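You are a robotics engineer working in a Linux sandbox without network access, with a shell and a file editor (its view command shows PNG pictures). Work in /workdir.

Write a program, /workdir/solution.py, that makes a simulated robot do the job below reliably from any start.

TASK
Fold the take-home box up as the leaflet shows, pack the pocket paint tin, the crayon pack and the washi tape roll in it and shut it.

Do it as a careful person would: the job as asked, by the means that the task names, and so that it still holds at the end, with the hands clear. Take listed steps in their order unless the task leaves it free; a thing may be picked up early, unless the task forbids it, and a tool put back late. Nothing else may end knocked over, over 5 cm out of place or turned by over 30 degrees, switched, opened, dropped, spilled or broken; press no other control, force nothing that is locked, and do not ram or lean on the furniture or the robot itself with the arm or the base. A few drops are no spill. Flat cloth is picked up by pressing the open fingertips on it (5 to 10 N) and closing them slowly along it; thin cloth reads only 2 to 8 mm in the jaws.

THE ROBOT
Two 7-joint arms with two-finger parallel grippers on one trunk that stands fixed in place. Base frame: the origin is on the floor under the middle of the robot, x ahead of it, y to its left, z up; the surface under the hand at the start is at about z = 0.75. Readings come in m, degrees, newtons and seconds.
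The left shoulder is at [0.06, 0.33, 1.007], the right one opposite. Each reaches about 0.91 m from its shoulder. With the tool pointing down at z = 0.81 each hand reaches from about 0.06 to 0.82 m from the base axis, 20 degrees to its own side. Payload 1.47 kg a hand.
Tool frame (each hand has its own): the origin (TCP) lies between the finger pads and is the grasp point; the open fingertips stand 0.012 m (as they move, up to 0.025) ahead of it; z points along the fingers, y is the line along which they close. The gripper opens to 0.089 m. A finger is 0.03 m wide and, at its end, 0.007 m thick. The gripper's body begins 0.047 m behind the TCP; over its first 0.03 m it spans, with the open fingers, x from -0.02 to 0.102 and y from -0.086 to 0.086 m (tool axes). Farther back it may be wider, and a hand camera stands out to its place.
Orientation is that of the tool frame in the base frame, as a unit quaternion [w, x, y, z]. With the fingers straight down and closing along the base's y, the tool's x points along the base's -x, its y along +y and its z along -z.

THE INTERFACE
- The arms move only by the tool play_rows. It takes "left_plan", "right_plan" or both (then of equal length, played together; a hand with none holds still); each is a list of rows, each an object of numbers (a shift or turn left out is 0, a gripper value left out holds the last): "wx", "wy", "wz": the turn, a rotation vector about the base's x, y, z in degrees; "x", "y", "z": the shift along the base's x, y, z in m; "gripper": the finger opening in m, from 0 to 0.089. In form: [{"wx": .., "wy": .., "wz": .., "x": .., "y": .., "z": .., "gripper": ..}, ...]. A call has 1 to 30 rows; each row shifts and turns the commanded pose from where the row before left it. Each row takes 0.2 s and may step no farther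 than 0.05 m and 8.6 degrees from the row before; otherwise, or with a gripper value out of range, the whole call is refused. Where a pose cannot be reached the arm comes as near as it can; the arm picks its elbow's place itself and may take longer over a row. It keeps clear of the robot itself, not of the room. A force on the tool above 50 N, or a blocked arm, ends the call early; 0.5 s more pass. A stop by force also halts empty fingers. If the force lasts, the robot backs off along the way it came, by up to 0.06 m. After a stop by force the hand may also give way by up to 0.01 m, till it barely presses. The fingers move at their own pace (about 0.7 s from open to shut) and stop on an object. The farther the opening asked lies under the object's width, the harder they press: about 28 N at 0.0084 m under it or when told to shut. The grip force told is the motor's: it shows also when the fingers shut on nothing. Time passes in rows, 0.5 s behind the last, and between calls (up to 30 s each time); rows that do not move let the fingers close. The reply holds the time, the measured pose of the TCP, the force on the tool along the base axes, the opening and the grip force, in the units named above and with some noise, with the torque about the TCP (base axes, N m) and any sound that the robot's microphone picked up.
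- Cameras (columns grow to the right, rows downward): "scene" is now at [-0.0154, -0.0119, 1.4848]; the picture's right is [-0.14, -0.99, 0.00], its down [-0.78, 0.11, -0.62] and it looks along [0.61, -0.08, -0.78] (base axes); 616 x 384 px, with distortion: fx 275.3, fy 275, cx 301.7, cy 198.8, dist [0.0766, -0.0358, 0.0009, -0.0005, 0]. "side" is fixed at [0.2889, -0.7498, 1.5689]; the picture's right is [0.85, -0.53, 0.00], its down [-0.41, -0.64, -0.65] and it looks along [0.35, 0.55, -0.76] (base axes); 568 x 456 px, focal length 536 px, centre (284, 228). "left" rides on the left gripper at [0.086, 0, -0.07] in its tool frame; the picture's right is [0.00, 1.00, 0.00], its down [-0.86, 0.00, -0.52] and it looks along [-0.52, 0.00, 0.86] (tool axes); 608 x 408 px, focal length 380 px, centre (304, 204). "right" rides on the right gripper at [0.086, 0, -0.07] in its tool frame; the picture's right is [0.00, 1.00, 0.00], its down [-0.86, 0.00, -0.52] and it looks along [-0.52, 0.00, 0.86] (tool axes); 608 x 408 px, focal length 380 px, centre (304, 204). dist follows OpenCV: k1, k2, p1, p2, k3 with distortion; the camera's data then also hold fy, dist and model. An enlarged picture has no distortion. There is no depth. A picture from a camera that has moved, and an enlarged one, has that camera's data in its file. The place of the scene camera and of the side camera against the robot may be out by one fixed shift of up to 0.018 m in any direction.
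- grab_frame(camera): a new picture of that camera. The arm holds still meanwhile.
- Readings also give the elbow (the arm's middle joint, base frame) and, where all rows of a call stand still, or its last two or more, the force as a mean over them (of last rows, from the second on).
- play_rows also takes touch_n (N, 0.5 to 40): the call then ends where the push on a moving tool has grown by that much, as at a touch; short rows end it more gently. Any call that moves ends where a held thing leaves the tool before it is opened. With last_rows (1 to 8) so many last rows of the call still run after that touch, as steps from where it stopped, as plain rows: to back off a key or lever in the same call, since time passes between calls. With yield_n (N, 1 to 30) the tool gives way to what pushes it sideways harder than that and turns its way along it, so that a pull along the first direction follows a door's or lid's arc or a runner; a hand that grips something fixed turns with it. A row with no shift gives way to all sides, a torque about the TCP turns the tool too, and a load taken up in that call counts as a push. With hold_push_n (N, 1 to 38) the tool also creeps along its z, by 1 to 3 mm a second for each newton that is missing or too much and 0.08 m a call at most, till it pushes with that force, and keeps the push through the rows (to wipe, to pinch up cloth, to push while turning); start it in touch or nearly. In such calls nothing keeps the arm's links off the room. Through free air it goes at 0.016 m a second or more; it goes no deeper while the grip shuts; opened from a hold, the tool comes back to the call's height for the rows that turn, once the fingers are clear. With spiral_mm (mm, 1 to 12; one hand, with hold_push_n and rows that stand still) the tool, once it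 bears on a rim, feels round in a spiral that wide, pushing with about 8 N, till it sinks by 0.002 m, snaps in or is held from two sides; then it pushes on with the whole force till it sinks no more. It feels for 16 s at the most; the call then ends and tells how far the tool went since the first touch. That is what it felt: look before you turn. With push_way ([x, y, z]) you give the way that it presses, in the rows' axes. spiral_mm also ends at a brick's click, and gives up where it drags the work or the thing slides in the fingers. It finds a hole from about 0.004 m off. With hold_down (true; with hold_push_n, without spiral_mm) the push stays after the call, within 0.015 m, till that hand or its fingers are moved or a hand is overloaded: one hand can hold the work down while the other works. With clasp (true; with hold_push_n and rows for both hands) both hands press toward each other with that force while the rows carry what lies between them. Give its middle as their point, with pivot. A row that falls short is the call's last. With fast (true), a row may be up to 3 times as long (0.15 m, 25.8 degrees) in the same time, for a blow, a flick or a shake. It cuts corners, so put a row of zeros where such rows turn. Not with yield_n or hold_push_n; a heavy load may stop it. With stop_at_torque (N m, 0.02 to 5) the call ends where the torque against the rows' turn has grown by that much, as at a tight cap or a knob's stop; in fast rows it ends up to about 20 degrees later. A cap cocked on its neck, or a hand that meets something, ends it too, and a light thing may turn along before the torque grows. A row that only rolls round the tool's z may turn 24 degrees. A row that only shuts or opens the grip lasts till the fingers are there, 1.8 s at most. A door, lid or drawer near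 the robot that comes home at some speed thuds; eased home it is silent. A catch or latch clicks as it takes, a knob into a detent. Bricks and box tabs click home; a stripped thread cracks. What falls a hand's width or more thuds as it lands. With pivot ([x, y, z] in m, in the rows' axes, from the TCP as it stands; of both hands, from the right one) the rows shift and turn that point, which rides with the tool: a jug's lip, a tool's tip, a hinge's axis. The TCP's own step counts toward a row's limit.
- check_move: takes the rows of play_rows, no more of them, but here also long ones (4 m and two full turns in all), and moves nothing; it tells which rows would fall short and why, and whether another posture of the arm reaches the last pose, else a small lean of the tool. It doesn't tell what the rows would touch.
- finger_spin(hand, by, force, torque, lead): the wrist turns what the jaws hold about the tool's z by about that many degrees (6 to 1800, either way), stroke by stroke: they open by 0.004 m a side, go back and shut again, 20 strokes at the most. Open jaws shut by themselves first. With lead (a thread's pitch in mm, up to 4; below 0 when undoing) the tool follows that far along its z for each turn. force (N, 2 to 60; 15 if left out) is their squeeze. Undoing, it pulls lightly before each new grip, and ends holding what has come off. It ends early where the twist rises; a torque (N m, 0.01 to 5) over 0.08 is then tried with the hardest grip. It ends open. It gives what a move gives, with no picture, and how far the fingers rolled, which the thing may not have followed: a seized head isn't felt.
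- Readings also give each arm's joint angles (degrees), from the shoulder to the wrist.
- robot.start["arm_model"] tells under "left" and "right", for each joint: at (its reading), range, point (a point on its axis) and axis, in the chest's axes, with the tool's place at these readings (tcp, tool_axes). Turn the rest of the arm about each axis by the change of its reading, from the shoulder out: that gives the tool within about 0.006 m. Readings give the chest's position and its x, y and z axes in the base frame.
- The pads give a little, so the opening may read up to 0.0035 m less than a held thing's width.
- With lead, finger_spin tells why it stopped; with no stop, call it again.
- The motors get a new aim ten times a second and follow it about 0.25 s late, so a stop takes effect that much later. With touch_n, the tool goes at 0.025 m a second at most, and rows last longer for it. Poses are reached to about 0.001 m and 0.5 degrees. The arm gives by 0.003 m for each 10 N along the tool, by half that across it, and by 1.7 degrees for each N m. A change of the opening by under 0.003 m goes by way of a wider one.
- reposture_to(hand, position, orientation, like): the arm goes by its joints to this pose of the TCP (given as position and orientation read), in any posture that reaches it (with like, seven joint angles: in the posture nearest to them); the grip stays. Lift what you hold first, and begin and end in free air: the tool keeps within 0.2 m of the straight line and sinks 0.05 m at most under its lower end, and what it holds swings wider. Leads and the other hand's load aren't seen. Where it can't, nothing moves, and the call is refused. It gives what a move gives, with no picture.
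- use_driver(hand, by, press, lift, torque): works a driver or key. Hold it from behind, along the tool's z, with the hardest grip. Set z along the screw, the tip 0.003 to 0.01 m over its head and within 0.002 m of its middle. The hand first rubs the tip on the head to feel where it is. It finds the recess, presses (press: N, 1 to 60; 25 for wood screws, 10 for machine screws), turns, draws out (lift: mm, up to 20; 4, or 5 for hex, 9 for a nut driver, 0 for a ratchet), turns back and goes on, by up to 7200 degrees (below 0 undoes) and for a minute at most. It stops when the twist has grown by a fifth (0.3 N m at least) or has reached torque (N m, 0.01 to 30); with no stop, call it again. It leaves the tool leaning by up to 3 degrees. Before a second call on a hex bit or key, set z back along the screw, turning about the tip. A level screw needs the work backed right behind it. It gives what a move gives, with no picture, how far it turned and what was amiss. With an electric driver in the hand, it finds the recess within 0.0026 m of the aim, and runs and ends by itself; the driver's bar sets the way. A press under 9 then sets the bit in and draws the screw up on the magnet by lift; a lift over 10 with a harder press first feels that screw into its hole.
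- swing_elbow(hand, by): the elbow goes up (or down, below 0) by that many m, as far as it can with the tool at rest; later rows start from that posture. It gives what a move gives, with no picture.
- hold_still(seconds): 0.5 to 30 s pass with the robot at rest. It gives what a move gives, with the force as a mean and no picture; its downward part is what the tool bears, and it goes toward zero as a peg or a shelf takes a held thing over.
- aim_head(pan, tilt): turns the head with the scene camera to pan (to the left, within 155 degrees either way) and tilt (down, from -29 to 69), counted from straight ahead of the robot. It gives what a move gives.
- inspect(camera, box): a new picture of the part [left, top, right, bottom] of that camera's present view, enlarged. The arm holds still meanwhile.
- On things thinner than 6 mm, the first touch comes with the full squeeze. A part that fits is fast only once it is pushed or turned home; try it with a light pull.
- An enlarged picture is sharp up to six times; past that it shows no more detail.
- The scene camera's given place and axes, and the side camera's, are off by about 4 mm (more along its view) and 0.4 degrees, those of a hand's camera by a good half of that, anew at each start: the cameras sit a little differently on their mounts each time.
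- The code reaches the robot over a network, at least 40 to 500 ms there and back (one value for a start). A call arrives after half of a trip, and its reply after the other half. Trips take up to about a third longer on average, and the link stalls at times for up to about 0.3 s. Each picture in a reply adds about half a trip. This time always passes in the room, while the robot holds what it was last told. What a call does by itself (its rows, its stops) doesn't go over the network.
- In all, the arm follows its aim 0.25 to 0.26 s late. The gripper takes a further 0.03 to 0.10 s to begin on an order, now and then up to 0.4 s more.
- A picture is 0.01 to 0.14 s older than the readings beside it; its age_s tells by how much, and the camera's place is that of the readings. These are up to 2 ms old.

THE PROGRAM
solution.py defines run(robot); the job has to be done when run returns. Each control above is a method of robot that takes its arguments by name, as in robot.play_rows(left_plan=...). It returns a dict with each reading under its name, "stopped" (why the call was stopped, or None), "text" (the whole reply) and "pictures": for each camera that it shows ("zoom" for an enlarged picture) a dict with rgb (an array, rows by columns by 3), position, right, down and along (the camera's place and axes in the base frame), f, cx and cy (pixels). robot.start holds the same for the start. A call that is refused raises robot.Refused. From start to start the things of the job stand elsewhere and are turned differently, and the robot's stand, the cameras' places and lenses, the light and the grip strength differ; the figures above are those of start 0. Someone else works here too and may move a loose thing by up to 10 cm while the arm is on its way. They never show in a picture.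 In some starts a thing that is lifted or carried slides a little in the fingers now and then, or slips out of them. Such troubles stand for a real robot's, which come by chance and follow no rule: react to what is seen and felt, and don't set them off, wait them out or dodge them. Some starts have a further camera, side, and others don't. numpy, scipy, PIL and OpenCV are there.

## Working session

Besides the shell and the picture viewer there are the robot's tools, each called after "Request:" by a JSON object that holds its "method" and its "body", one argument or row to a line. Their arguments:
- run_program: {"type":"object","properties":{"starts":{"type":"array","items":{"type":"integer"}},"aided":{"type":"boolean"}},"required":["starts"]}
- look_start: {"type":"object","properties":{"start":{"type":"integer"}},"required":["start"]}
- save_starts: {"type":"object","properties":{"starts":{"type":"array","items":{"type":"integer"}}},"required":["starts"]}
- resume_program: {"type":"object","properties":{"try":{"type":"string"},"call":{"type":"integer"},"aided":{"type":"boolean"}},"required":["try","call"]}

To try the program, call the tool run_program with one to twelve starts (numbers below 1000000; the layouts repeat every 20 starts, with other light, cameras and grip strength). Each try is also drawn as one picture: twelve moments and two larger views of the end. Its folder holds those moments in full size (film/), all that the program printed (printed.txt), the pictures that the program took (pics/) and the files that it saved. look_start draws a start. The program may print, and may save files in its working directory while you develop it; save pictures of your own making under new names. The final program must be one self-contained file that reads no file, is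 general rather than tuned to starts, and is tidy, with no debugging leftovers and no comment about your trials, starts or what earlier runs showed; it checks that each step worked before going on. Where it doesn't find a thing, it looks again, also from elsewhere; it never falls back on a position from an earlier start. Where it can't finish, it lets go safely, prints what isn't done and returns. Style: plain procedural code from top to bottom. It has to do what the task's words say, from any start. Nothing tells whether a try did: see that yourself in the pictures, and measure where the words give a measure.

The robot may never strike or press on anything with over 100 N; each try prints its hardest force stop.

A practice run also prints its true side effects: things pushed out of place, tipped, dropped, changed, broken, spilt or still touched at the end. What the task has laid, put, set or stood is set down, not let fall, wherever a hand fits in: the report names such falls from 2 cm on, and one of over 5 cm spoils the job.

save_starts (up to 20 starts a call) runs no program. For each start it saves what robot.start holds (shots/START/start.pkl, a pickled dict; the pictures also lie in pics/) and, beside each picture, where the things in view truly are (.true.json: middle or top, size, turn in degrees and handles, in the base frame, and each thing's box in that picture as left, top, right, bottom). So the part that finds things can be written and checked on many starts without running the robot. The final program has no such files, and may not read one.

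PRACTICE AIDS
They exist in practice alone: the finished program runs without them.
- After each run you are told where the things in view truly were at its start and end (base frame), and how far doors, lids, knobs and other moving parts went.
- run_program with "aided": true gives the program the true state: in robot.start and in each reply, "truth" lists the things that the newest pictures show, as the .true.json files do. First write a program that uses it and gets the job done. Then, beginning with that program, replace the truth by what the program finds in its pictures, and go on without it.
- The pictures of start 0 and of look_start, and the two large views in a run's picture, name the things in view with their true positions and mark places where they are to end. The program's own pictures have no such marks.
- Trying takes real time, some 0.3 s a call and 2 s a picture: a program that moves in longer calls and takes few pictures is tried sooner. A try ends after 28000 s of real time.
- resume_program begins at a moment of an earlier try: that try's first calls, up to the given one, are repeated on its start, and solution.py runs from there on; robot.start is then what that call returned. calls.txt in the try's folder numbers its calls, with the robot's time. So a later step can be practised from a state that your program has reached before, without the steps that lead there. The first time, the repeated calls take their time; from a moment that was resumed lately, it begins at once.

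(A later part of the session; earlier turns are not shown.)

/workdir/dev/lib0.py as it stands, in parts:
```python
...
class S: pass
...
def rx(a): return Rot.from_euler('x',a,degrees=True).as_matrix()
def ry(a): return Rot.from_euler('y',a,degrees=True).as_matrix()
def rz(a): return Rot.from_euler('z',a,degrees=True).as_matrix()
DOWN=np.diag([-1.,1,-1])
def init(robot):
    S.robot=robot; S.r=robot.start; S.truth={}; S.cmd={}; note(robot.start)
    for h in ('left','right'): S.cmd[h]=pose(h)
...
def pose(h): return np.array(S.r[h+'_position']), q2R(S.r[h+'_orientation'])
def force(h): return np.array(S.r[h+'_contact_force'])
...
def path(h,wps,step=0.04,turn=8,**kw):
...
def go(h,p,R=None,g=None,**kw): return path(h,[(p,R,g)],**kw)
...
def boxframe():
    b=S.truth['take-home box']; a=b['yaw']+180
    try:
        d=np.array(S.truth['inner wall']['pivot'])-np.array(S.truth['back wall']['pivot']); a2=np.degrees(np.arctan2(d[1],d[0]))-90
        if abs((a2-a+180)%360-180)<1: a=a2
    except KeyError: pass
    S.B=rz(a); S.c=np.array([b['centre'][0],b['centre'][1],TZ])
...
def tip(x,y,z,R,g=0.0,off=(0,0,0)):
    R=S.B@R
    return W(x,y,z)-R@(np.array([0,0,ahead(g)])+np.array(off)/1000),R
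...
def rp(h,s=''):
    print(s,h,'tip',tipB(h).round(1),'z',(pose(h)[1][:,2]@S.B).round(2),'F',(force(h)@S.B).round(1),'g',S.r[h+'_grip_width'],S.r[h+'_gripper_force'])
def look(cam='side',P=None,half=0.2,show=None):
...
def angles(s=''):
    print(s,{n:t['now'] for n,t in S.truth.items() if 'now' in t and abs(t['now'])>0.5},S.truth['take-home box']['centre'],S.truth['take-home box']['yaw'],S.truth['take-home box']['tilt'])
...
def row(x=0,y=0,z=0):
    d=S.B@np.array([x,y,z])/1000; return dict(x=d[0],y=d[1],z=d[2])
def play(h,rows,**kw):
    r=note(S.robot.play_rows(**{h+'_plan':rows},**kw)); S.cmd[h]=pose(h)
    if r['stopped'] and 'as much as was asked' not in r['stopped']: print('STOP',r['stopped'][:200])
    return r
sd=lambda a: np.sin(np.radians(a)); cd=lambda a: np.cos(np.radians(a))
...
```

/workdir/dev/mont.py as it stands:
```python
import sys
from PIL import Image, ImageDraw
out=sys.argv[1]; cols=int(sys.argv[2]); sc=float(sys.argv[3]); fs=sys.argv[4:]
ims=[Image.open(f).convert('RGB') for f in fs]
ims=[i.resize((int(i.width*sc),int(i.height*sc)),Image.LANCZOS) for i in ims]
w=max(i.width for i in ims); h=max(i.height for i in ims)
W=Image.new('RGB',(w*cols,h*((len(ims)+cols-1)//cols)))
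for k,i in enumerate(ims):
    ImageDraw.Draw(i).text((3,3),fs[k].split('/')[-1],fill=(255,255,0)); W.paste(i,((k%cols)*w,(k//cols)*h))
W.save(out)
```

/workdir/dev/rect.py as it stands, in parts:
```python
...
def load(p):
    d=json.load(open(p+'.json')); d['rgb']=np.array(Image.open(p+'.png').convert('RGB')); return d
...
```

View /workdir/pics/leaf.png

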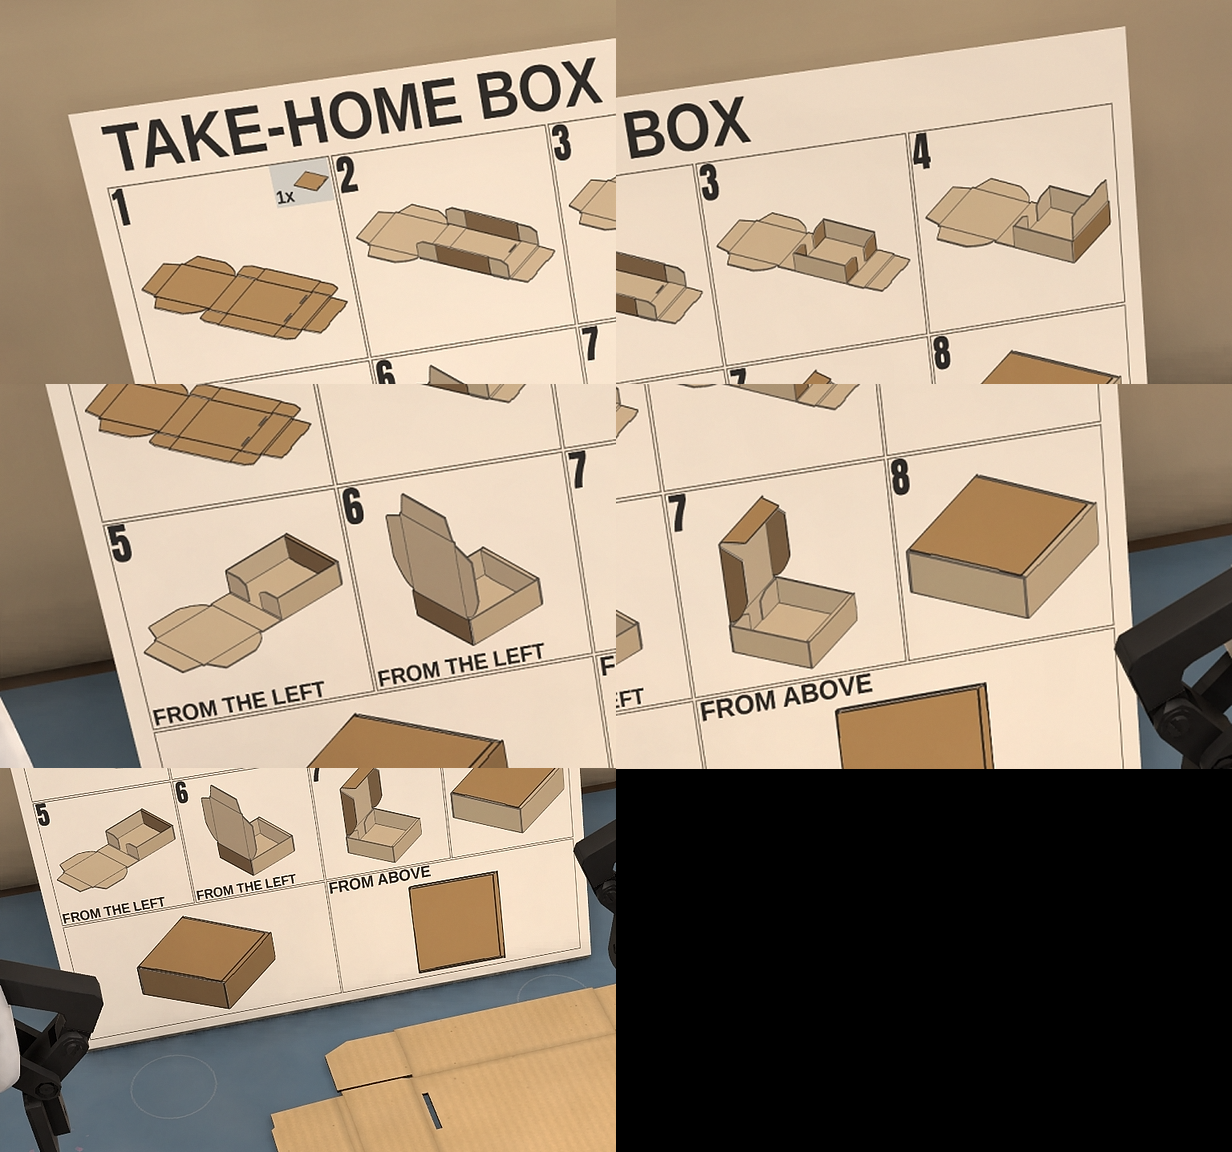

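View /workdir/pics/top.png

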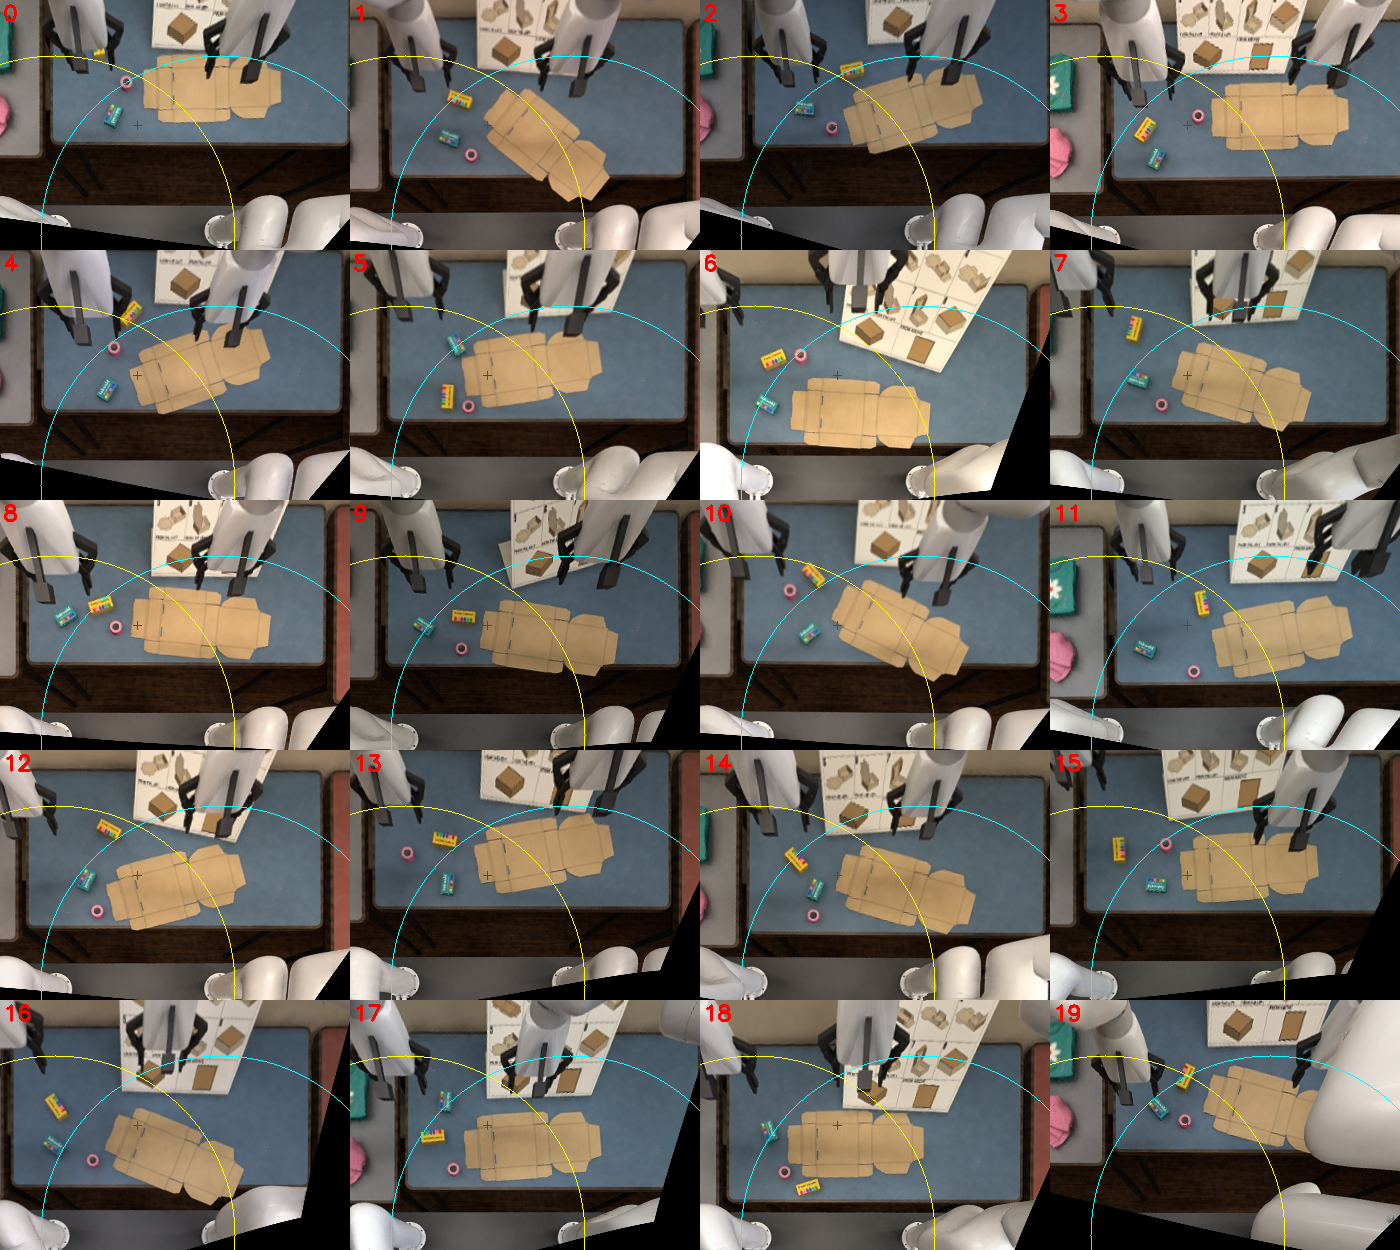

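```bash
cd /workdir; python dev/mont.py pics/m.png 2 1.0 runs/014_start18/pics/011_zoom.png runs/014_start18/pics/037_zoom.png runs/014_start18/film/$(ls runs/014_start18/film | sed -n 4p) runs/014_start18/film/$(ls runs/014_start18/film | sed -n 10p); ls runs/014_start18/film; python -c "
import pickle,json
d=pickle.load(open('shots/18/start.pkl','rb'))
print(json.dumps(d['arm_model']['left'],default=str)[:1500]); print(d['text'][:1500])"
```

```text
00_0s.png
01_6s.png
02_13s.png
03_18s.png
04_25s.png
05_31s.png
06_31s.png
07_37s.png
08_42s.png
09_53s.png
10_60s.png
11_60s.png
{"at": [66.69, -36.47, -38.82, 126.88, -22.0, 83.59, -143.59], "range": [[-175.0, 175.0], [-116.0, 118.0], [-175.0, 175.0], [-3.0, 181.0], [-175.0, 175.0], [-95.0, 178.0], [-175.0, 175.0]], "point": [[0.06, 0.33, 0.0], [0.06, 0.33, 0.0], [-0.0089, 0.49, 0.2356], [0.0343, 0.4728, 0.2599], [0.332, 0.2895, 0.2929], [0.332, 0.2895, 0.2929], [0.3932, 0.2444, 0.1959]], "axis": [[0.0, 0.0, -1.0], [0.9184, 0.3957, 0.0], [0.2352, -0.5459, -0.8041], [0.516, 0.7712, -0.3727], [-0.8, 0.5894, 0.1121], [0.5932, 0.8051, -0.0004], [0.0007, 0.0, 1.0]], "slides": [false, false, false, false, false, false, false], "tcp": [0.3931, 0.2444, 0.0461], "tool_axes": [[-1.0, -0.0005, 0.0007], [-0.0005, 1.0, 0.0], [-0.0007, 0.0, -1.0]]}
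t: 0.0
left_position: [0.3929, 0.2445, 1.0531]
left_orientation: [0.0, 0.0, 1.0, 0.0]
left_contact_force: [0.3, 0.4, 0.2]
left_wrist_torque: [-0.01, -0.01, -0.03]
left_grip_width: 0.0886
left_gripper_force: 0.1
left_joint angles: [66.7, -36.5, -38.8, 126.9, -22.0, 83.6, -143.6]
left_elbow: [0.0361, 0.4741, 1.2677]
right_position: [0.3878, -0.0535, 1.0747]
right_orientation: [0.0, 0.0, 1.0, 0.0]
right_contact_force: [-0.5, -0.4, -0.3]
right_wrist_torque: [0.02, 0.01, -0.02]
right_grip_width: 0.0887
right_gripper_force: 0.0
right_joint angles: [35.6, -9.8, 4.1, 109.8, 0.7, 80.0, -140.5]
right_elbow: [0.0603, -0.3266, 1.306]
chest position: [0.0, 0.0001, 1.0068]
chest axes: [[1.0, 0.0004, 0.0], [-0.0004, 1.0, 0.0], [0.0, 0.0, 1.0]]
head pan, tilt: [4.4, 61.2]
```

View /workdir/pics/m.png

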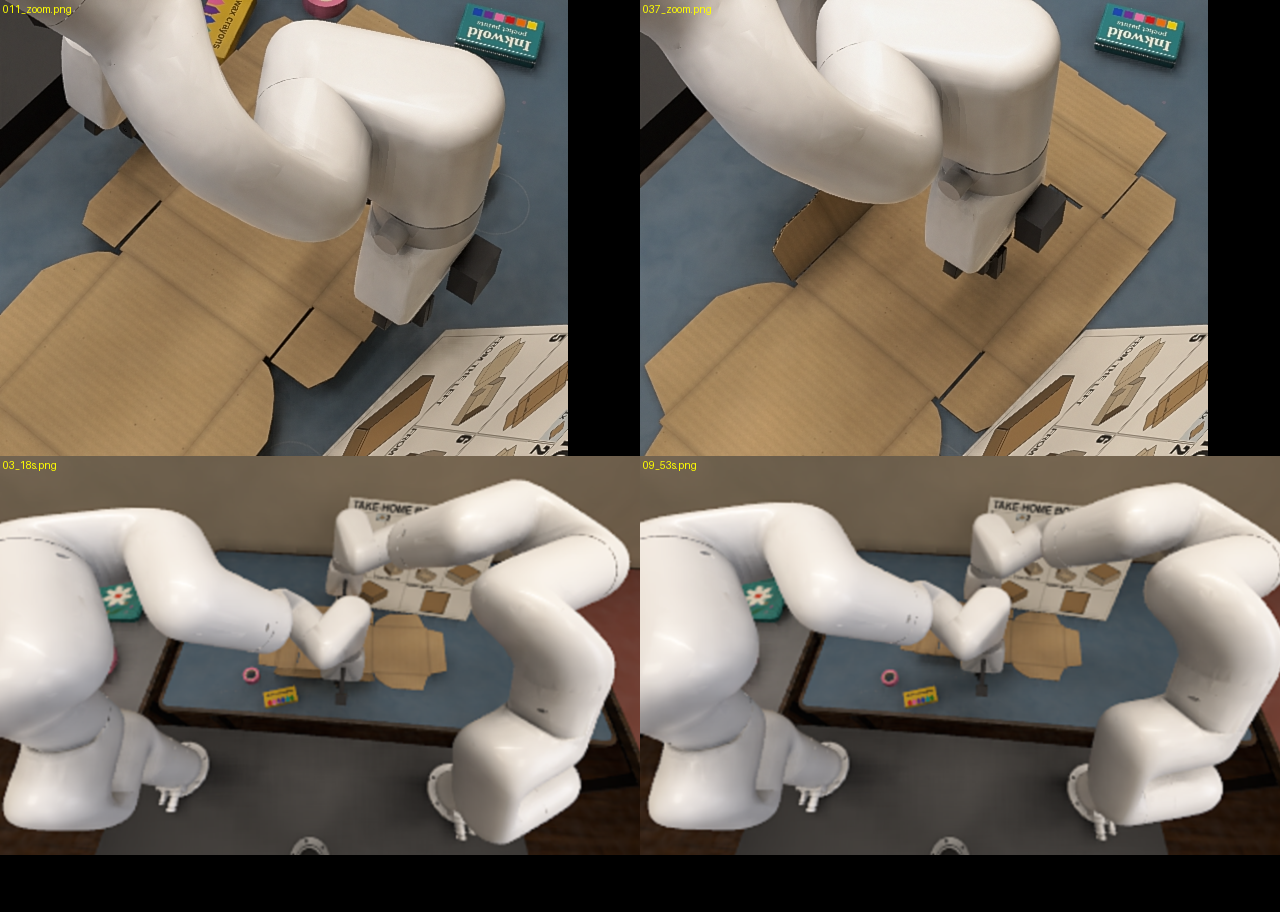

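```bash
cd /workdir; python - <<'E'
import json,glob
for s in range(20):
    T={}
    for f in glob.glob(f'shots/{s}/pics/*.true.json'):
        for t in json.load(open(f))['things']: T[t['name']]=t
    b=T['take-home box']; o=f"{s:2d} box {b['centre'][0]:.3f} {b['centre'][1]:.3f} {(b['yaw']+360)%360-180:4.0f}"
    for n in ('box leaflet','pocket paint tin','crayon pack','washi tape roll'):
        t=T.get(n); o+=f" | {n.split()[1][:4]} "+(f"{t['centre'][0]:.2f} {t['centre'][1]:5.2f} {t['yaw']:4.0f}" if t else '-')
    print(o)
E
cat > dev/e6.py <<'E'
def press(h,F,n=3):
    for i in range(n):
        d=(force(h)-np.array(F))*np.array([0.7,0.7,0.45])/1000
        if i==0: d*=0.7
        p,R=S.cmd[h]; go(h,p+d,step=0.008)
        print('  press',(force(h)@S.B).round(1),((S.cmd[h][0]-pose(h)[0])@S.B*1000).round(1))
def run(robot):
    init(robot); boxframe()
    print(S.c,S.truth['take-home box']['yaw'])
    h='right'
    for g,Rl,d in ((0.0,DOWN,(0,0,0)),(0.06,DOWN,(0,0,0))):
        boxframe()
        go(h,*tip(0,-55,30,Rl,g),g=g)
        go(h,*tip(0,-55,5,Rl,g))
        go(h,*tip(0,-55,-5,Rl,g),touch_n=2)
        press(h,(0,0,6),2)
        p,R=S.cmd[h]; go(h,p+S.B@[-0.02,0,0],step=0.005); rp(h,'drag'); look(); angles()
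        p,R=S.cmd[h]; go(h,p,rz(8)@R,turn=2); rp(h,'turn'); look(); angles()
        p,R=S.cmd[h]; go(h,p+[0,0,0.05])
    boxframe()
    go('right',*tip(150,-60,120,DOWN),g=0.0)
    RH=rx(-25)@DOWN
    go('left',*tip(0,20,120,RH),g=0.0)
    go('left',*tip(0,20,10,RH)); go('left',*tip(0,20,-5,RH),touch_n=2); rp('left')
    for s in (1,-1):
        press('left',S.B@[-8*s,0,34],4)
        Rp=ry(2*s)@DOWN; Y=-25
        def F(x,z): return tip(s*x,Y,z,Rp,0,(15*s,0,0))
        go('right',*F(145,90)); go('right',*F(145,6)); go('right',*F(145,-4),touch_n=2); rp('right','table')
        go('right',*F(141,-0.3)); go('right',*F(125,-0.3),touch_n=3); rp('right','edge')
        go('right',*F(119,-0.3),step=0.005); rp('right','pre'); rp('left')
        path('right',[F(81.4+38*cd(a),38*sd(a)) for a in (6,12,18,24,30,36,42,48)],step=0.005); rp('right','arc');  rp('left'); look(); angles()
        path('right',[F(81.4+58*cd(40),58*sd(40)),F(140,30),F(140,5)],step=0.01);  look(); angles()
        path('right',[F(125,5),F(105,15),F(85,31)],step=0.008); rp('right','up'); look(); angles()
        path('right',[F(44,31)],step=0.008); rp('right','over'); rp('left'); look(); angles()
        path('right',[F(70,60),F(100,90)],step=0.015); look(); angles()
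        if s==1: path('right',[tip(100,-150,120,DOWN),tip(-150,-150,120,DOWN)])
E
cat dev/lib0.py dev/e6.py > solution.py
```

```text
 0 box 0.626 -0.220    1 | leaf - | pain 0.51  0.10  156 | pack 0.79  0.16 -171 | tape 0.63  0.05 -111
 1 box 0.473 -0.179  -39 | leaf - | pain 0.45  0.16 -111 | pack 0.60  0.11 -110 | tape 0.38  0.07  -89
 2 box 0.533 -0.229   16 | leaf - | pain 0.55  0.13  -97 | pack 0.70 -0.06  -79 | tape 0.47  0.02   -5
 3 box 0.555 -0.304    1 | leaf - | pain 0.38  0.12  -26 | pack 0.50  0.16  -34 | tape 0.55 -0.05  -12
 4 box 0.510 -0.161   19 | leaf - | pain 0.43  0.14  -32 | pack 0.73  0.05  -42 | tape 0.59  0.11   42
 5 box 0.506 -0.105    8 | leaf - | pain 0.60  0.12   28 | pack 0.39  0.15  177 | tape 0.35  0.07 -161
 6 box 0.329 -0.009   -3 | leaf - | pain 0.36  0.29 -119 | pack 0.53  0.26  -67 | tape 0.55  0.15  142
 7 box 0.469 -0.135  -16 | leaf - | pain 0.47  0.21   72 | pack 0.67  0.22  165 | tape 0.37  0.11   45
 8 box 0.521 -0.175   -5 | leaf - | pain 0.54  0.29  -56 | pack 0.58  0.15  -72 | tape 0.49  0.09   75
 9 box 0.473 -0.188   -8 | leaf - | pain 0.51  0.24 -123 | pack 0.54  0.08  -95 | tape 0.41  0.09 -125
10 box 0.516 -0.171  -25 | leaf - | pain 0.47  0.12  -51 | pack 0.69  0.11 -137 | tape 0.63  0.20   63
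11 box 0.430 -0.298   11 | leaf - | pain 0.39  0.17 -114 | pack 0.57 -0.05   10 | tape 0.30 -0.02   42
12 box 0.452 -0.082   14 | leaf - | pain 0.49  0.20  154 | pack 0.69  0.11 -118 | tape 0.36  0.16  -82
13 box 0.565 -0.163   10 | leaf - | pain 0.45  0.15   -5 | pack 0.61  0.16   79 | tape 0.56  0.30  -30
14 box 0.447 -0.215  -16 | leaf - | pain 0.42  0.07  156 | pack 0.54  0.15   42 | tape 0.32  0.08   12
15 box 0.534 -0.188    4 | leaf - | pain 0.46  0.11   85 | pack 0.60  0.25    3 | tape 0.61  0.07  -56
16 box 0.397 -0.087  -22 | leaf 0.72 -0.16  -92 | pain 0.41  0.32 -126 | pack 0.56  0.31   35 | tape 0.35  0.17  -43
17 box 0.426 -0.091    4 | leaf 0.72 -0.19  -88 | pain 0.60  0.18  176 | pack 0.46  0.23   96 | tape 0.33  0.15  -96
18 box 0.437 -0.002    1 | leaf - | pain 0.48  0.27 -160 | pack 0.26  0.11  -72 | tape 0.32  0.21  -91
19 box 0.582 -0.269  -15 | leaf - | pain 0.57  0.12 -138 | pack 0.69  0.01  154 | tape 0.52  0.01 -104
```

Request:
{"method": "run_program", "body": {
  "starts": [7],
  "aided": true
}}

```text
start 7: the program ran to its end; ended at 70 s after 65 calls; force stops 1, the hardest at 50 N; side effects: kit box is still touched; picture: runs/015_start7/film.png
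truly, at the start (base frame, m): take-home box middle [0.469, -0.135, 0.751], turned 164.0 degrees; pocket paint tin middle [0.474, 0.206, 0.759], turned 72.0 degrees; take-home box inside top [0.469, -0.136, 0.753], turned 164.0 degrees; crayon pack middle [0.673, 0.22, 0.759], turned 165.0 degrees; washi tape roll middle [0.373, 0.112, 0.759], turned 45.0 degrees; take-home box front wall middle [0.501, -0.026, 0.751], turned to -0.0 degrees (shut 90.0, open 0.0); take-home box right side middle [0.365, -0.105, 0.751], turned to -0.0 degrees (shut 90.0, open 0.0); take-home box wall top middle [0.509, 0.003, 0.751], turned to -0.0 degrees (shut 90.0, open 0.0); take-home box right front ear middle [0.397, 0.003, 0.751], turned to -0.0 degrees (shut 90.0, open 0.0); take-home box left side middle [0.573, -0.165, 0.751], turned to -0.0 degrees (shut 90.0, open 0.0); take-home box inner wall middle [0.517, 0.031, 0.751], turned to -0.0 degrees (shut 90.0, open 0.0); take-home box back wall middle [0.438, -0.244, 0.751], turned to -0.0 degrees (shut 90.0, open 0.0); take-home box left front ear middle [0.604, -0.057, 0.751], turned to -0.0 degrees (shut 90.0, open 0.0); take-home box right back ear middle [0.334, -0.213, 0.751], turned to 0.0 degrees (shut 90.0, open 0.0); take-home box left back ear middle [0.542, -0.273, 0.751], turned to 0.0 degrees (shut 90.0, open 0.0); take-home box lid middle [0.408, -0.347, 0.751], turned to 0.0 degrees (shut 90.0, open 0.0)
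truly, at the end (base frame, m): take-home box middle [0.435, -0.128, 0.751], turned 163.0 degrees; pocket paint tin middle [0.474, 0.206, 0.759], turned 72.0 degrees; take-home box inside top [0.434, -0.13, 0.753], turned 163.0 degrees; crayon pack middle [0.673, 0.22, 0.759], turned 165.0 degrees; washi tape roll middle [0.373, 0.112, 0.759], turned 45.0 degrees; take-home box front wall middle [0.469, -0.02, 0.752], turned to 0.0 degrees (shut 90.0, open 0.0); take-home box left side middle [0.538, -0.161, 0.752], turned to 1.1 degrees (shut 90.0, open 0.0); take-home box wall top middle [0.478, 0.008, 0.752], turned to -0.0 degrees (shut 90.0, open 0.0); take-home box right side middle [0.331, -0.096, 0.751], turned to 0.0 degrees (shut 90.0, open 0.0); take-home box left front ear middle [0.571, -0.053, 0.752], turned to 0.0 degrees (shut 90.0, open 0.0); take-home box inner wall middle [0.486, 0.037, 0.752], turned to -0.0 degrees (shut 90.0, open 0.0); take-home box right back ear middle [0.298, -0.203, 0.752], turned to 0.1 degrees (shut 90.0, open 0.0); take-home box back wall middle [0.4, -0.236, 0.751], turned to 0.0 degrees (shut 90.0, open 0.0); take-home box right front ear middle [0.365, 0.012, 0.752], turned to 0.1 degrees (shut 90.0, open 0.0); take-home box left back ear middle [0.504, -0.268, 0.752], turned to 0.2 degrees (shut 90.0, open 0.0); take-home box right lid wing middle [0.274, -0.313, 0.752], turned to 0.0 degrees (shut 90.0, open 0.0)
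truly, parts that move: take-home box front wall turns from 90 (shut) to 0 (open) degrees: -0 at the start, -0 to 0.1 on the way, 0 at the end; take-home box right side turns from 90 (shut) to 0 (open) degrees: -0 at the start, -0.3 to 0.1 on the way, 0 at the end; take-home box wall top turns from 90 (shut) to 0 (open) degrees: -0 at the start, -0 to -0 on the way, -0 at the end; take-home box right front ear turns from 90 (shut) to 0 (open) degrees: -0 at the start, -0 to 0.1 on the way, 0.1 at the end; take-home box left side turns from 90 (shut) to 0 (open) degrees: -0 at the start, -0 to 1.1 on the way, 1.1 at the end; take-home box inner wall turns from 90 (shut) to 0 (open) degrees: -0 at the start, -0 to -0 on the way, -0 at the end; take-home box back wall turns from 90 (shut) to 0 (open) degrees: -0 at the start, -0 to 0.1 on the way, 0 at the end; take-home box left front ear turns from 90 (shut) to 0 (open) degrees: -0 at the start, -0 to -0 on the way, 0 at the end
9.1]
STOP left stopped in row 2 (left hand): the force on the tool passed its limit at 50 N (the readings are from after the stop); the commanded pose is now the measured one
  press [-0.9  0.5  2.4] [0. 0. 0.]
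  press [-9.3  4.8 25.3] [ -0.5   0.7 -11.8]
  press [-9.5  2.8 28.7] [ -1.4   4.  -15.6]
table right tip [160.9 -23.5   0.5] z [-0.04  0.   -1.  ] F [-0.2 -0.8  0.5] g 0.0 15.3
edge right tip [157.7 -25.4   0.9] z [-0.03 -0.   -1.  ] F [-0.4 -0.3 -0.1] g 0.0 14.8
pre right tip [135.7 -25.6   0.5] z [-0.03  0.   -1.  ] F [ 3.8 -0.5  2.1] g 0.0 15.1
 left tip [11.  18.4  5.2] z [ 0.01 -0.44 -0.9 ] F [-1.5  0.7  2.8] g 0.0002 0.0
arc right tip [120.7 -23.5  26.8] z [-0.04  0.   -1.  ] F [-0.7 -0.5  0.9] g 0.0 15.4
 left tip [11.1 18.2  5.2] z [ 0.01 -0.44 -0.9 ] F [0.1 1.5 2.9] g 0.0002 0.1
 {'left side': 1.1} [0.434, -0.128, 0.751] 162.0 0
 {'left side': 1.1} [0.434, -0.129, 0.751] 162.0 0
up right tip [ 97.7 -22.9  30.7] z [-0.04  0.   -1.  ] F [ 0.1 -0.2 -0.4] g 0.0 15.7
 {'left side': 1.1} [0.434, -0.129, 0.751] 162.0 0
over right tip [ 56.7 -22.8  29.8] z [-0.03  0.   -1.  ] F [0. 1. 0.] g 0.0 15.4
 left tip [11.2 18.   5.3] z [ 0.01 -0.44 -0.9 ] F [0.  0.2 1.8] g 0.0002 0.0
 {'left side': 1.1} [0.434, -0.129, 0.751] 162.0 0
 {'left side': 1.1} [0.434, -0.129, 0.751] 162.0 0
  press [-1.5  5.7 14.6] [ -5.    2.8 -26.7]
  press [ 7.5 -2.8 21. ] [-11.2   6.1 -34.8]
  press [ 1.6  3.7 33.3] [-11.6   4.1 -40.5]
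  press [10.9 -2.7 31. ] [-15.8   6.4 -40.9]
table right tip [-161.7  -21.3    2.4] z [ 0.03  0.   -1.  ] F [-1.1  0.7  1.5] g 0.0 15.4
edge right tip [-155.7  -23.3    3. ] z [ 0.03  0.   -1.  ] F [-0.6  0.6  0.8] g 0.0 14.7
pre right tip [-135.3  -23.3    3.3] z [ 0.03  0.   -1.  ] F [-7.   0.2 12.8] g 0.0 14.8
 left tip [10.6 20.3  5.6] z [ 0.04 -0.46 -0.89] F [2.  0.5 3.3] g 0.0 0.1
arc right tip [-121.5  -26.2   26.9] z [ 0.04 -0.   -1.  ] F [ 1.2  0.5 -0.4] g 0.0 15.6
 left tip [10.6 20.2  5.5] z [ 0.04 -0.46 -0.89] F [0.1 0.3 3. ] g 0.0 0.0
 {'left side': 1.1} [0.435, -0.128, 0.751] 163.0 0
 {'left side': 1.1} [0.435, -0.128, 0.751] 163.0 0
up right tip [-99.2 -26.6  31. ] z [ 0.04 -0.   -1.  ] F [-0.2 -0.5  0.8] g 0.0 15.1
 {'left side': 1.1} [0.435, -0.128, 0.751] 163.0 0
over right tip [-57.9 -25.5  30. ] z [ 0.04 -0.   -1.  ] F [ 0.9 -0.2  0.3] g 0.0 15.7
 left tip [10.6 20.2  5.4] z [ 0.04 -0.46 -0.89] F [-0.3  0.7  2.6] g 0.0 0.0
 {'left side': 1.1} [0.435, -0.128, 0.751] 163.0 0
 {'left side': 1.1} [0.435, -0.128, 0.751] 163.0 0
```

```bash
cd /workdir; head -30 runs/015_start7/printed.txt | cut -c1-250; sed -n 25,50p runs/015_start7/calls.txt | cut -c1-220
```

```text
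[ 0.469 -0.135  0.75 ] 164.0
  press [ 0.3 -1.3  4.1] [-0.7 -0.8 -1.2]
  press [-2.5 -1.1  7.5] [-0.5 -1.7 -2.1]
drag right tip [-15.5 -55.5   3.1] z [ 0.  0. -1.] F [ 2.1 -0.9  7.8] g 0.0 15.0
 {} [0.462, -0.13, 0.751] 164.0 0
turn right tip [-18.2 -54.8   3. ] z [ 0.01 -0.   -1.  ] F [1.2 0.8 5.6] g 0.0 14.8
 {} [0.462, -0.13, 0.751] 164.0 0
  press [ 1.5 -0.9  2.7] [ 0.3 -0.4 -1.5]
  press [-1.2  1.6  4.9] [ 1.5 -0.8 -2.8]
drag right tip [-15.2 -52.7   3. ] z [ 0.  0. -1.] F [ 2.7 -1.7  5.9] g 0.0609 1.3
 {} [0.45, -0.128, 0.751] 164.0 0
turn right tip [-17.7 -53.    3. ] z [ 0.  0. -1.] F [0.5 0.  5.2] g 0.0594 0.5
 {} [0.45, -0.128, 0.751] 164.0 0
 left tip [-1.5 20.4  5. ] z [-0.   -0.42 -0.91] F [ 0.1 -1.   0.6] g 0.0 16.3
  press [-5.   1.9 13.6] [-1.7  1.6 -9.1]
STOP left stopped in row 2 (left hand): the force on the tool passed its limit at 50 N (the readings are from after the stop); the commanded pose is now the measured one
  press [-0.9  0.5  2.4] [0. 0. 0.]
  press [-9.3  4.8 25.3] [ -0.5   0.7 -11.8]
  press [-9.5  2.8 28.7] [ -1.4   4.  -15.6]
table right tip [160.9 -23.5   0.5] z [-0.04  0.   -1.  ] F [-0.2 -0.8  0.5] g 0.0 15.3
edge right tip [157.7 -25.4   0.9] z [-0.03 -0.   -1.  ] F [-0.4 -0.3 -0.1] g 0.0 14.8
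pre right tip [135.7 -25.6   0.5] z [-0.03  0.   -1.  ] F [ 3.8 -0.5  2.1] g 0.0 15.1
 left tip [11.  18.4  5.2] z [ 0.01 -0.44 -0.9 ] F [-1.5  0.7  2.8] g 0.0002 0.0
arc right tip [120.7 -23.5  26.8] z [-0.04  0.   -1.  ] F [-0.7 -0.5  0.9] g 0.0 15.4
 left tip [11.1 18.2  5.2] z [ 0.01 -0.44 -0.9 ] F [0.1 1.5 2.9] g 0.0002 0.1
 {'left side': 1.1} [0.434, -0.128, 0.751] 162.0 0
 {'left side': 1.1} [0.434, -0.129, 0.751] 162.0 0
up right tip [ 97.7 -22.9  30.7] z [-0.04  0.   -1.  ] F [ 0.1 -0.2 -0.4] g 0.0 15.7
 {'left side': 1.1} [0.434, -0.129, 0.751] 162.0 0
over right tip [ 56.7 -22.8  29.8] z [-0.03  0.   -1.  ] F [0. 1. 0.] g 0.0 15.4
25 25.2 s play_rows
26 26.2 s play_rows
27 27.1 s play_rows
28 27.9 s play_rows
29 29.6 s play_rows
30 30.7 s play_rows
31 31.9 s play_rows
32 32.6 s play_rows
33 33.6 s play_rows
34 35.2 s play_rows
35 37.4 s play_rows
36 37.4 s inspect
37 40.4 s play_rows
38 40.4 s inspect
39 42.8 s play_rows
40 42.8 s inspect
41 44.6 s play_rows
42 44.7 s inspect
43 46.4 s play_rows
44 46.5 s inspect
45 49.4 s play_rows
46 50.4 s play_rows
47 51.3 s play_rows
48 52.1 s play_rows
49 52.8 s play_rows
50 54.2 s play_rows
```

```bash
cd /workdir; cat > dev/e6.py <<'E'
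def hold(h,N,bias=(0,0),n=2):
    play(h,[row()]*6,hold_push_n=N,push_way=[0,0,-1],hold_down=True); rp(h,'hold')
    for i in range(n):
        d=((force(h)@S.B)[:2]-np.array(bias))*0.7
        play(h,[row(d[0]/4,d[1]/4)]*4+[row()]*2,hold_push_n=N,push_way=[0,0,-1],hold_down=True); rp(h,'hold')
def run(robot):
    init(robot); boxframe()
    go('right',*tip(-150,-60,120,DOWN),g=0.0)
    RH=rx(-25)@DOWN
    go('left',*tip(10,20,120,RH),g=0.0)
    go('left',*tip(10,20,10,RH)); go('left',*tip(10,20,-5,RH),touch_n=2); rp('left')
    for s in (-1,1):
        hold('left',35,(-8*s,0))
        Rp=ry(2*s)@DOWN; Y=-15
        def F(x,z): return tip(s*x,Y,z,Rp,0,(15*s,0,0))
        go('right',*F(145,90)); go('right',*F(145,6)); go('right',*F(145,-4),touch_n=2); rp('right','table')
        go('right',*F(141,-0.3)); go('right',*F(125,-0.3),touch_n=3); rp('right','edge')
        go('right',*F(119,-0.3),step=0.003); rp('right','pre'); rp('left')
        path('right',[F(81.4+38*cd(a),38*sd(a)) for a in (6,12,18,24,30,36,42,48)],step=0.005); rp('right','arc');  rp('left'); look(); angles()
        path('right',[F(81.4+58*cd(40),58*sd(40)),F(140,30),F(140,5)],step=0.01);  look(); angles()
        path('right',[F(125,5),F(105,15),F(85,31)],step=0.008); rp('right','up'); look(); angles()
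        path('right',[F(44,31)],step=0.008); rp('right','over'); rp('left'); look(); angles()
        path('right',[F(70,60),F(100,90)],step=0.015); look(); angles()
        if s==-1: path('right',[tip(-100,-150,120,DOWN),tip(150,-150,120,DOWN)])
E
cat dev/lib0.py dev/e6.py > solution.py
```

```text
(no output)
```

Request:
{"method": "run_program", "body": {
  "starts": [7],
  "aided": true
}}

```text
start 7: the program ran to its end; ended at 59 s after 43 calls; force stops 1, the hardest at 50 N; side effects: kit box is still touched; picture: runs/016_start7/film.png
truly, at the start (base frame, m): take-home box middle [0.469, -0.135, 0.751], turned 164.0 degrees; pocket paint tin middle [0.474, 0.206, 0.759], turned 72.0 degrees; take-home box inside top [0.469, -0.136, 0.753], turned 164.0 degrees; crayon pack middle [0.673, 0.22, 0.759], turned 165.0 degrees; washi tape roll middle [0.373, 0.112, 0.759], turned 45.0 degrees; take-home box front wall middle [0.501, -0.026, 0.751], turned to -0.0 degrees (shut 90.0, open 0.0); take-home box right side middle [0.365, -0.105, 0.751], turned to -0.0 degrees (shut 90.0, open 0.0); take-home box wall top middle [0.509, 0.003, 0.751], turned to -0.0 degrees (shut 90.0, open 0.0); take-home box right front ear middle [0.397, 0.003, 0.751], turned to -0.0 degrees (shut 90.0, open 0.0); take-home box left side middle [0.573, -0.165, 0.751], turned to -0.0 degrees (shut 90.0, open 0.0); take-home box inner wall middle [0.517, 0.031, 0.751], turned to -0.0 degrees (shut 90.0, open 0.0); take-home box back wall middle [0.438, -0.244, 0.751], turned to -0.0 degrees (shut 90.0, open 0.0); take-home box left front ear middle [0.604, -0.057, 0.751], turned to -0.0 degrees (shut 90.0, open 0.0); take-home box right back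 ear middle [0.334, -0.213, 0.751], turned to 0.0 degrees (shut 90.0, open 0.0); take-home box left back ear middle [0.542, -0.273, 0.751], turned to 0.0 degrees (shut 90.0, open 0.0); take-home box lid middle [0.408, -0.347, 0.751], turned to 0.0 degrees (shut 90.0, open 0.0)
truly, at the end (base frame, m): take-home box middle [0.482, -0.142, 0.751], turned 165.0 degrees; pocket paint tin middle [0.474, 0.206, 0.759], turned 72.0 degrees; take-home box inside top [0.482, -0.144, 0.753], turned 165.0 degrees; crayon pack middle [0.673, 0.22, 0.759], turned 165.0 degrees; washi tape roll middle [0.373, 0.112, 0.759], turned 45.0 degrees; take-home box front wall middle [0.512, -0.033, 0.752], turned to 0.0 degrees (shut 90.0, open 0.0); take-home box wall top middle [0.519, -0.004, 0.752], turned to -0.0 degrees (shut 90.0, open 0.0); take-home box left side middle [0.587, -0.17, 0.751], turned to 0.0 degrees (shut 90.0, open 0.0); take-home box right side middle [0.378, -0.115, 0.752], turned to 0.9 degrees (shut 90.0, open 0.0); take-home box left front ear middle [0.616, -0.062, 0.752], turned to 0.1 degrees (shut 90.0, open 0.0); take-home box right front ear middle [0.407, -0.006, 0.752], turned to 0.1 degrees (shut 90.0, open 0.0); take-home box inner wall middle [0.527, 0.024, 0.752], turned to -0.0 degrees (shut 90.0, open 0.0); take-home box left back ear middle [0.558, -0.279, 0.752], turned to 0.3 degrees (shut 90.0, open 0.0); take-home box back wall middle [0.453, -0.252, 0.751], turned to 0.1 degrees (shut 90.0, open 0.0); take-home box right back ear middle [0.349, -0.223, 0.752], turned to 0.2 degrees (shut 90.0, open 0.0); box leaflet middle [0.804, -0.212, 0.883], turned -86.0 degrees
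truly, parts that move: take-home box front wall turns from 90 (shut) to 0 (open) degrees: -0 at the start, -0 to 0.1 on the way, 0 at the end; take-home box right side turns from 90 (shut) to 0 (open) degrees: -0 at the start, -0 to 0.9 on the way, 0.9 at the end; take-home box wall top turns from 90 (shut) to 0 (open) degrees: -0 at the start, -0 to -0 on the way, -0 at the end; take-home box right front ear turns from 90 (shut) to 0 (open) degrees: -0 at the start, -0 to 0.2 on the way, 0.1 at the end; take-home box left side turns from 90 (shut) to 0 (open) degrees: -0 at the start, -0 to 0.2 on the way, 0 at the end; take-home box inner wall turns from 90 (shut) to 0 (open) degrees: -0 at the start, -0 to -0 on the way, -0 at the end; take-home box back wall turns from 90 (shut) to 0 (open) degrees: -0 at the start, -0 to 0.1 on the way, 0.1 at the end; take-home box left front ear turns from 90 (shut) to 0 (open) degrees: -0 at the start, -0 to 0.1 on the way, 0.1 at the end
] F [ 3.1  2.6 35.9] g 0.0002 16.1
table right tip [-160.4  -17.1    0.5] z [ 0.03  0.   -1.  ] F [-1.8 -1.4  3.9] g 0.0 16.9
edge right tip [-155.6  -13.3    0.6] z [ 0.04 -0.   -1.  ] F [ 0.1 -1.1  0.4] g 0.0 16.8
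STOP right stopped in row 8 (left hand): the force on the tool passed its limit at 50 N (the readings are from after the stop); the commanded pose is now the measured one
pre right tip [-142.9  -15.6    0.8] z [ 0.02 -0.01 -1.  ] F [-0.3 -0.7  0. ] g 0.0 16.9
 left tip [14.9 18.5  4.8] z [ 0.04 -0.44 -0.9 ] F [-1.   0.6  2.8] g 0.0002 0.1
arc right tip [-122.3  -14.9   28.5] z [ 0.03  0.   -1.  ] F [0.  1.3 0.1] g 0.0 16.8
 left tip [16.5 19.1  5.4] z [ 0.04 -0.44 -0.9 ] F [1.8 1.  4. ] g 0.0002 0.0
 {'right side': 0.9} [0.481, -0.14, 0.751] 165.0 0
 {'right side': 0.9} [0.481, -0.14, 0.751] 165.0 0
up right tip [-101.7  -15.    30.3] z [ 0.03  0.   -1.  ] F [0.2 0.5 0.5] g 0.0 16.7
 {'right side': 0.9} [0.481, -0.14, 0.751] 165.0 0
over right tip [-60.  -16.6  28.5] z [ 0.03  0.   -1.  ] F [-1.  -0.8  0. ] g 0.0 16.6
 left tip [16.3 19.   5.3] z [ 0.04 -0.44 -0.9 ] F [1.6 1.  4.4] g 0.0002 0.2
 {'right side': 0.9} [0.481, -0.14, 0.751] 165.0 0
 {'right side': 0.9} [0.481, -0.14, 0.751] 165.0 0
hold left tip [18.2 18.8  2.5] z [ 0.04 -0.45 -0.89] F [-11.3   8.8  35.6] g 0.0015 8.3
hold left tip [18.2 18.8  2.5] z [ 0.05 -0.46 -0.89] F [-6.9  0.9 35.6] g 0.0022 8.1
hold left tip [18.3 18.9  2.2] z [ 0.04 -0.46 -0.89] F [-7.   1.3 35.1] g 0.0027 9.2
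table right tip [160.6 -13.7   2.9] z [-0.04 -0.   -1.  ] F [0.3 0.4 1.9] g 0.0 15.2
edge right tip [155.1 -14.3   2.9] z [-0.03  0.   -1.  ] F [-0.6  0.1  1.3] g 0.0 14.8
pre right tip [137.3 -14.2   3.4] z [-0.02  0.   -1.  ] F [3.  0.1 6.3] g 0.0 14.9
 left tip [18.5 19.1  2.1] z [ 0.04 -0.46 -0.89] F [-7.4  0.6 36.3] g 0.0036 8.9
arc right tip [123.3 -15.3  27.8] z [-0.03  0.   -1.  ] F [-0.1 -0.   0. ] g 0.0 16.3
 left tip [18.6 19.   2. ] z [ 0.04 -0.46 -0.89] F [-7.2  0.3 35.8] g 0.0036 9.5
 {'right side': 0.9} [0.482, -0.142, 0.751] 165.0 0
 {'right side': 0.9} [0.482, -0.142, 0.751] 165.0 0
up right tip [ 99.4 -15.3  29.4] z [-0.03  0.   -1.  ] F [ 0.  -0.5 -0.5] g 0.0 16.5
 {'right side': 0.9} [0.482, -0.142, 0.751] 165.0 0
over right tip [ 59.6 -15.3  30.4] z [-0.04  0.   -1.  ] F [ 1.8 -0.2  2.6] g 0.0 16.2
 left tip [18.8 19.   2. ] z [ 0.05 -0.46 -0.89] F [-6.9  1.5 35. ] g 0.0036 9.3
 {'right side': 0.9} [0.482, -0.142, 0.751] 165.0 0
 {'right side': 0.9} [0.482, -0.142, 0.751] 165.0 0
```

```bash
cd /workdir; head -24 runs/016_start7/printed.txt | cut -c1-250
```

```text
 left tip [10.6 18.8  4.8] z [-0.   -0.43 -0.9 ] F [0.3 0.7 1.5] g 0.0002 16.8
hold left tip [14.1 17.3  3.4] z [ 0.   -0.44 -0.9 ] F [-11.9   7.8  36.1] g 0.0002 16.6
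hold left tip [12.9 18.2  3.6] z [ 0.04 -0.45 -0.89] F [ 9.7 -5.8 33.2] g 0.0002 15.7
hold left tip [12.9 18.2  3.5] z [ 0.03 -0.44 -0.9 ] F [ 3.1  2.6 35.9] g 0.0002 16.1
table right tip [-160.4  -17.1    0.5] z [ 0.03  0.   -1.  ] F [-1.8 -1.4  3.9] g 0.0 16.9
edge right tip [-155.6  -13.3    0.6] z [ 0.04 -0.   -1.  ] F [ 0.1 -1.1  0.4] g 0.0 16.8
STOP right stopped in row 8 (left hand): the force on the tool passed its limit at 50 N (the readings are from after the stop); the commanded pose is now the measured one
pre right tip [-142.9  -15.6    0.8] z [ 0.02 -0.01 -1.  ] F [-0.3 -0.7  0. ] g 0.0 16.9
 left tip [14.9 18.5  4.8] z [ 0.04 -0.44 -0.9 ] F [-1.   0.6  2.8] g 0.0002 0.1
arc right tip [-122.3  -14.9   28.5] z [ 0.03  0.   -1.  ] F [0.  1.3 0.1] g 0.0 16.8
 left tip [16.5 19.1  5.4] z [ 0.04 -0.44 -0.9 ] F [1.8 1.  4. ] g 0.0002 0.0
 {'right side': 0.9} [0.481, -0.14, 0.751] 165.0 0
 {'right side': 0.9} [0.481, -0.14, 0.751] 165.0 0
up right tip [-101.7  -15.    30.3] z [ 0.03  0.   -1.  ] F [0.2 0.5 0.5] g 0.0 16.7
 {'right side': 0.9} [0.481, -0.14, 0.751] 165.0 0
over right tip [-60.  -16.6  28.5] z [ 0.03  0.   -1.  ] F [-1.  -0.8  0. ] g 0.0 16.6
 left tip [16.3 19.   5.3] z [ 0.04 -0.44 -0.9 ] F [1.6 1.  4.4] g 0.0002 0.2
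 {'right side': 0.9} [0.481, -0.14, 0.751] 165.0 0
 {'right side': 0.9} [0.481, -0.14, 0.751] 165.0 0
hold left tip [18.2 18.8  2.5] z [ 0.04 -0.45 -0.89] F [-11.3   8.8  35.6] g 0.0015 8.3
hold left tip [18.2 18.8  2.5] z [ 0.05 -0.46 -0.89] F [-6.9  0.9 35.6] g 0.0022 8.1
hold left tip [18.3 18.9  2.2] z [ 0.04 -0.46 -0.89] F [-7.   1.3 35.1] g 0.0027 9.2
table right tip [160.6 -13.7   2.9] z [-0.04 -0.   -1.  ] F [0.3 0.4 1.9] g 0.0 15.2
edge right tip [155.1 -14.3   2.9] z [-0.03  0.   -1.  ] F [-0.6  0.1  1.3] g 0.0 14.8
```

```bash
cd /workdir; cat > dev/e7.py <<'E'
def run(robot):
    init(robot); boxframe()
    h='right'; sgn=-1
    for name,g,Rl,N in (('closed',0.0,DOWN,8),('closed',0.0,DOWN,20),('open',0.06,DOWN,8),('open',0.06,DOWN,20),('lean y',0.0,ry(-25)@DOWN,8),('lean y',0.0,ry(-25)@DOWN,20),('lean x',0.0,rx(20)@DOWN,12),('lean x',0.0,rx(20)@DOWN,12)):
        boxframe()
        go(h,*tip(0,-55,30,Rl,g),g=g)
        go(h,*tip(0,-55,12,Rl,g))
        go(h,*tip(0,-55,-5,Rl,g),touch_n=2)
        play(h,[row()]*4,hold_push_n=N,push_way=[0,0,-1],hold_down=True)
        look(); c0=np.array(S.truth['take-home box']['centre']); p0=pose(h)[0]
        play(h,[row(0,sgn*5)]*12,hold_push_n=N,push_way=[0,0,-1],hold_down=True)
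        F=force(h)@S.B; p1=pose(h)[0]
        look(); c1=np.array(S.truth['take-home box']['centre'])
        print(name,N,'hand',((p1-p0)@S.B*1000).round(1),'card',((c1-c0)@S.B*1000).round(1),'F',F.round(1),S.truth['take-home box']['yaw'])
        p,R=S.cmd[h]; go(h,p+[0,0,0.03]); sgn=-sgn
E
cat dev/lib0.py dev/e7.py > solution.py
```

```text
(no output)
```

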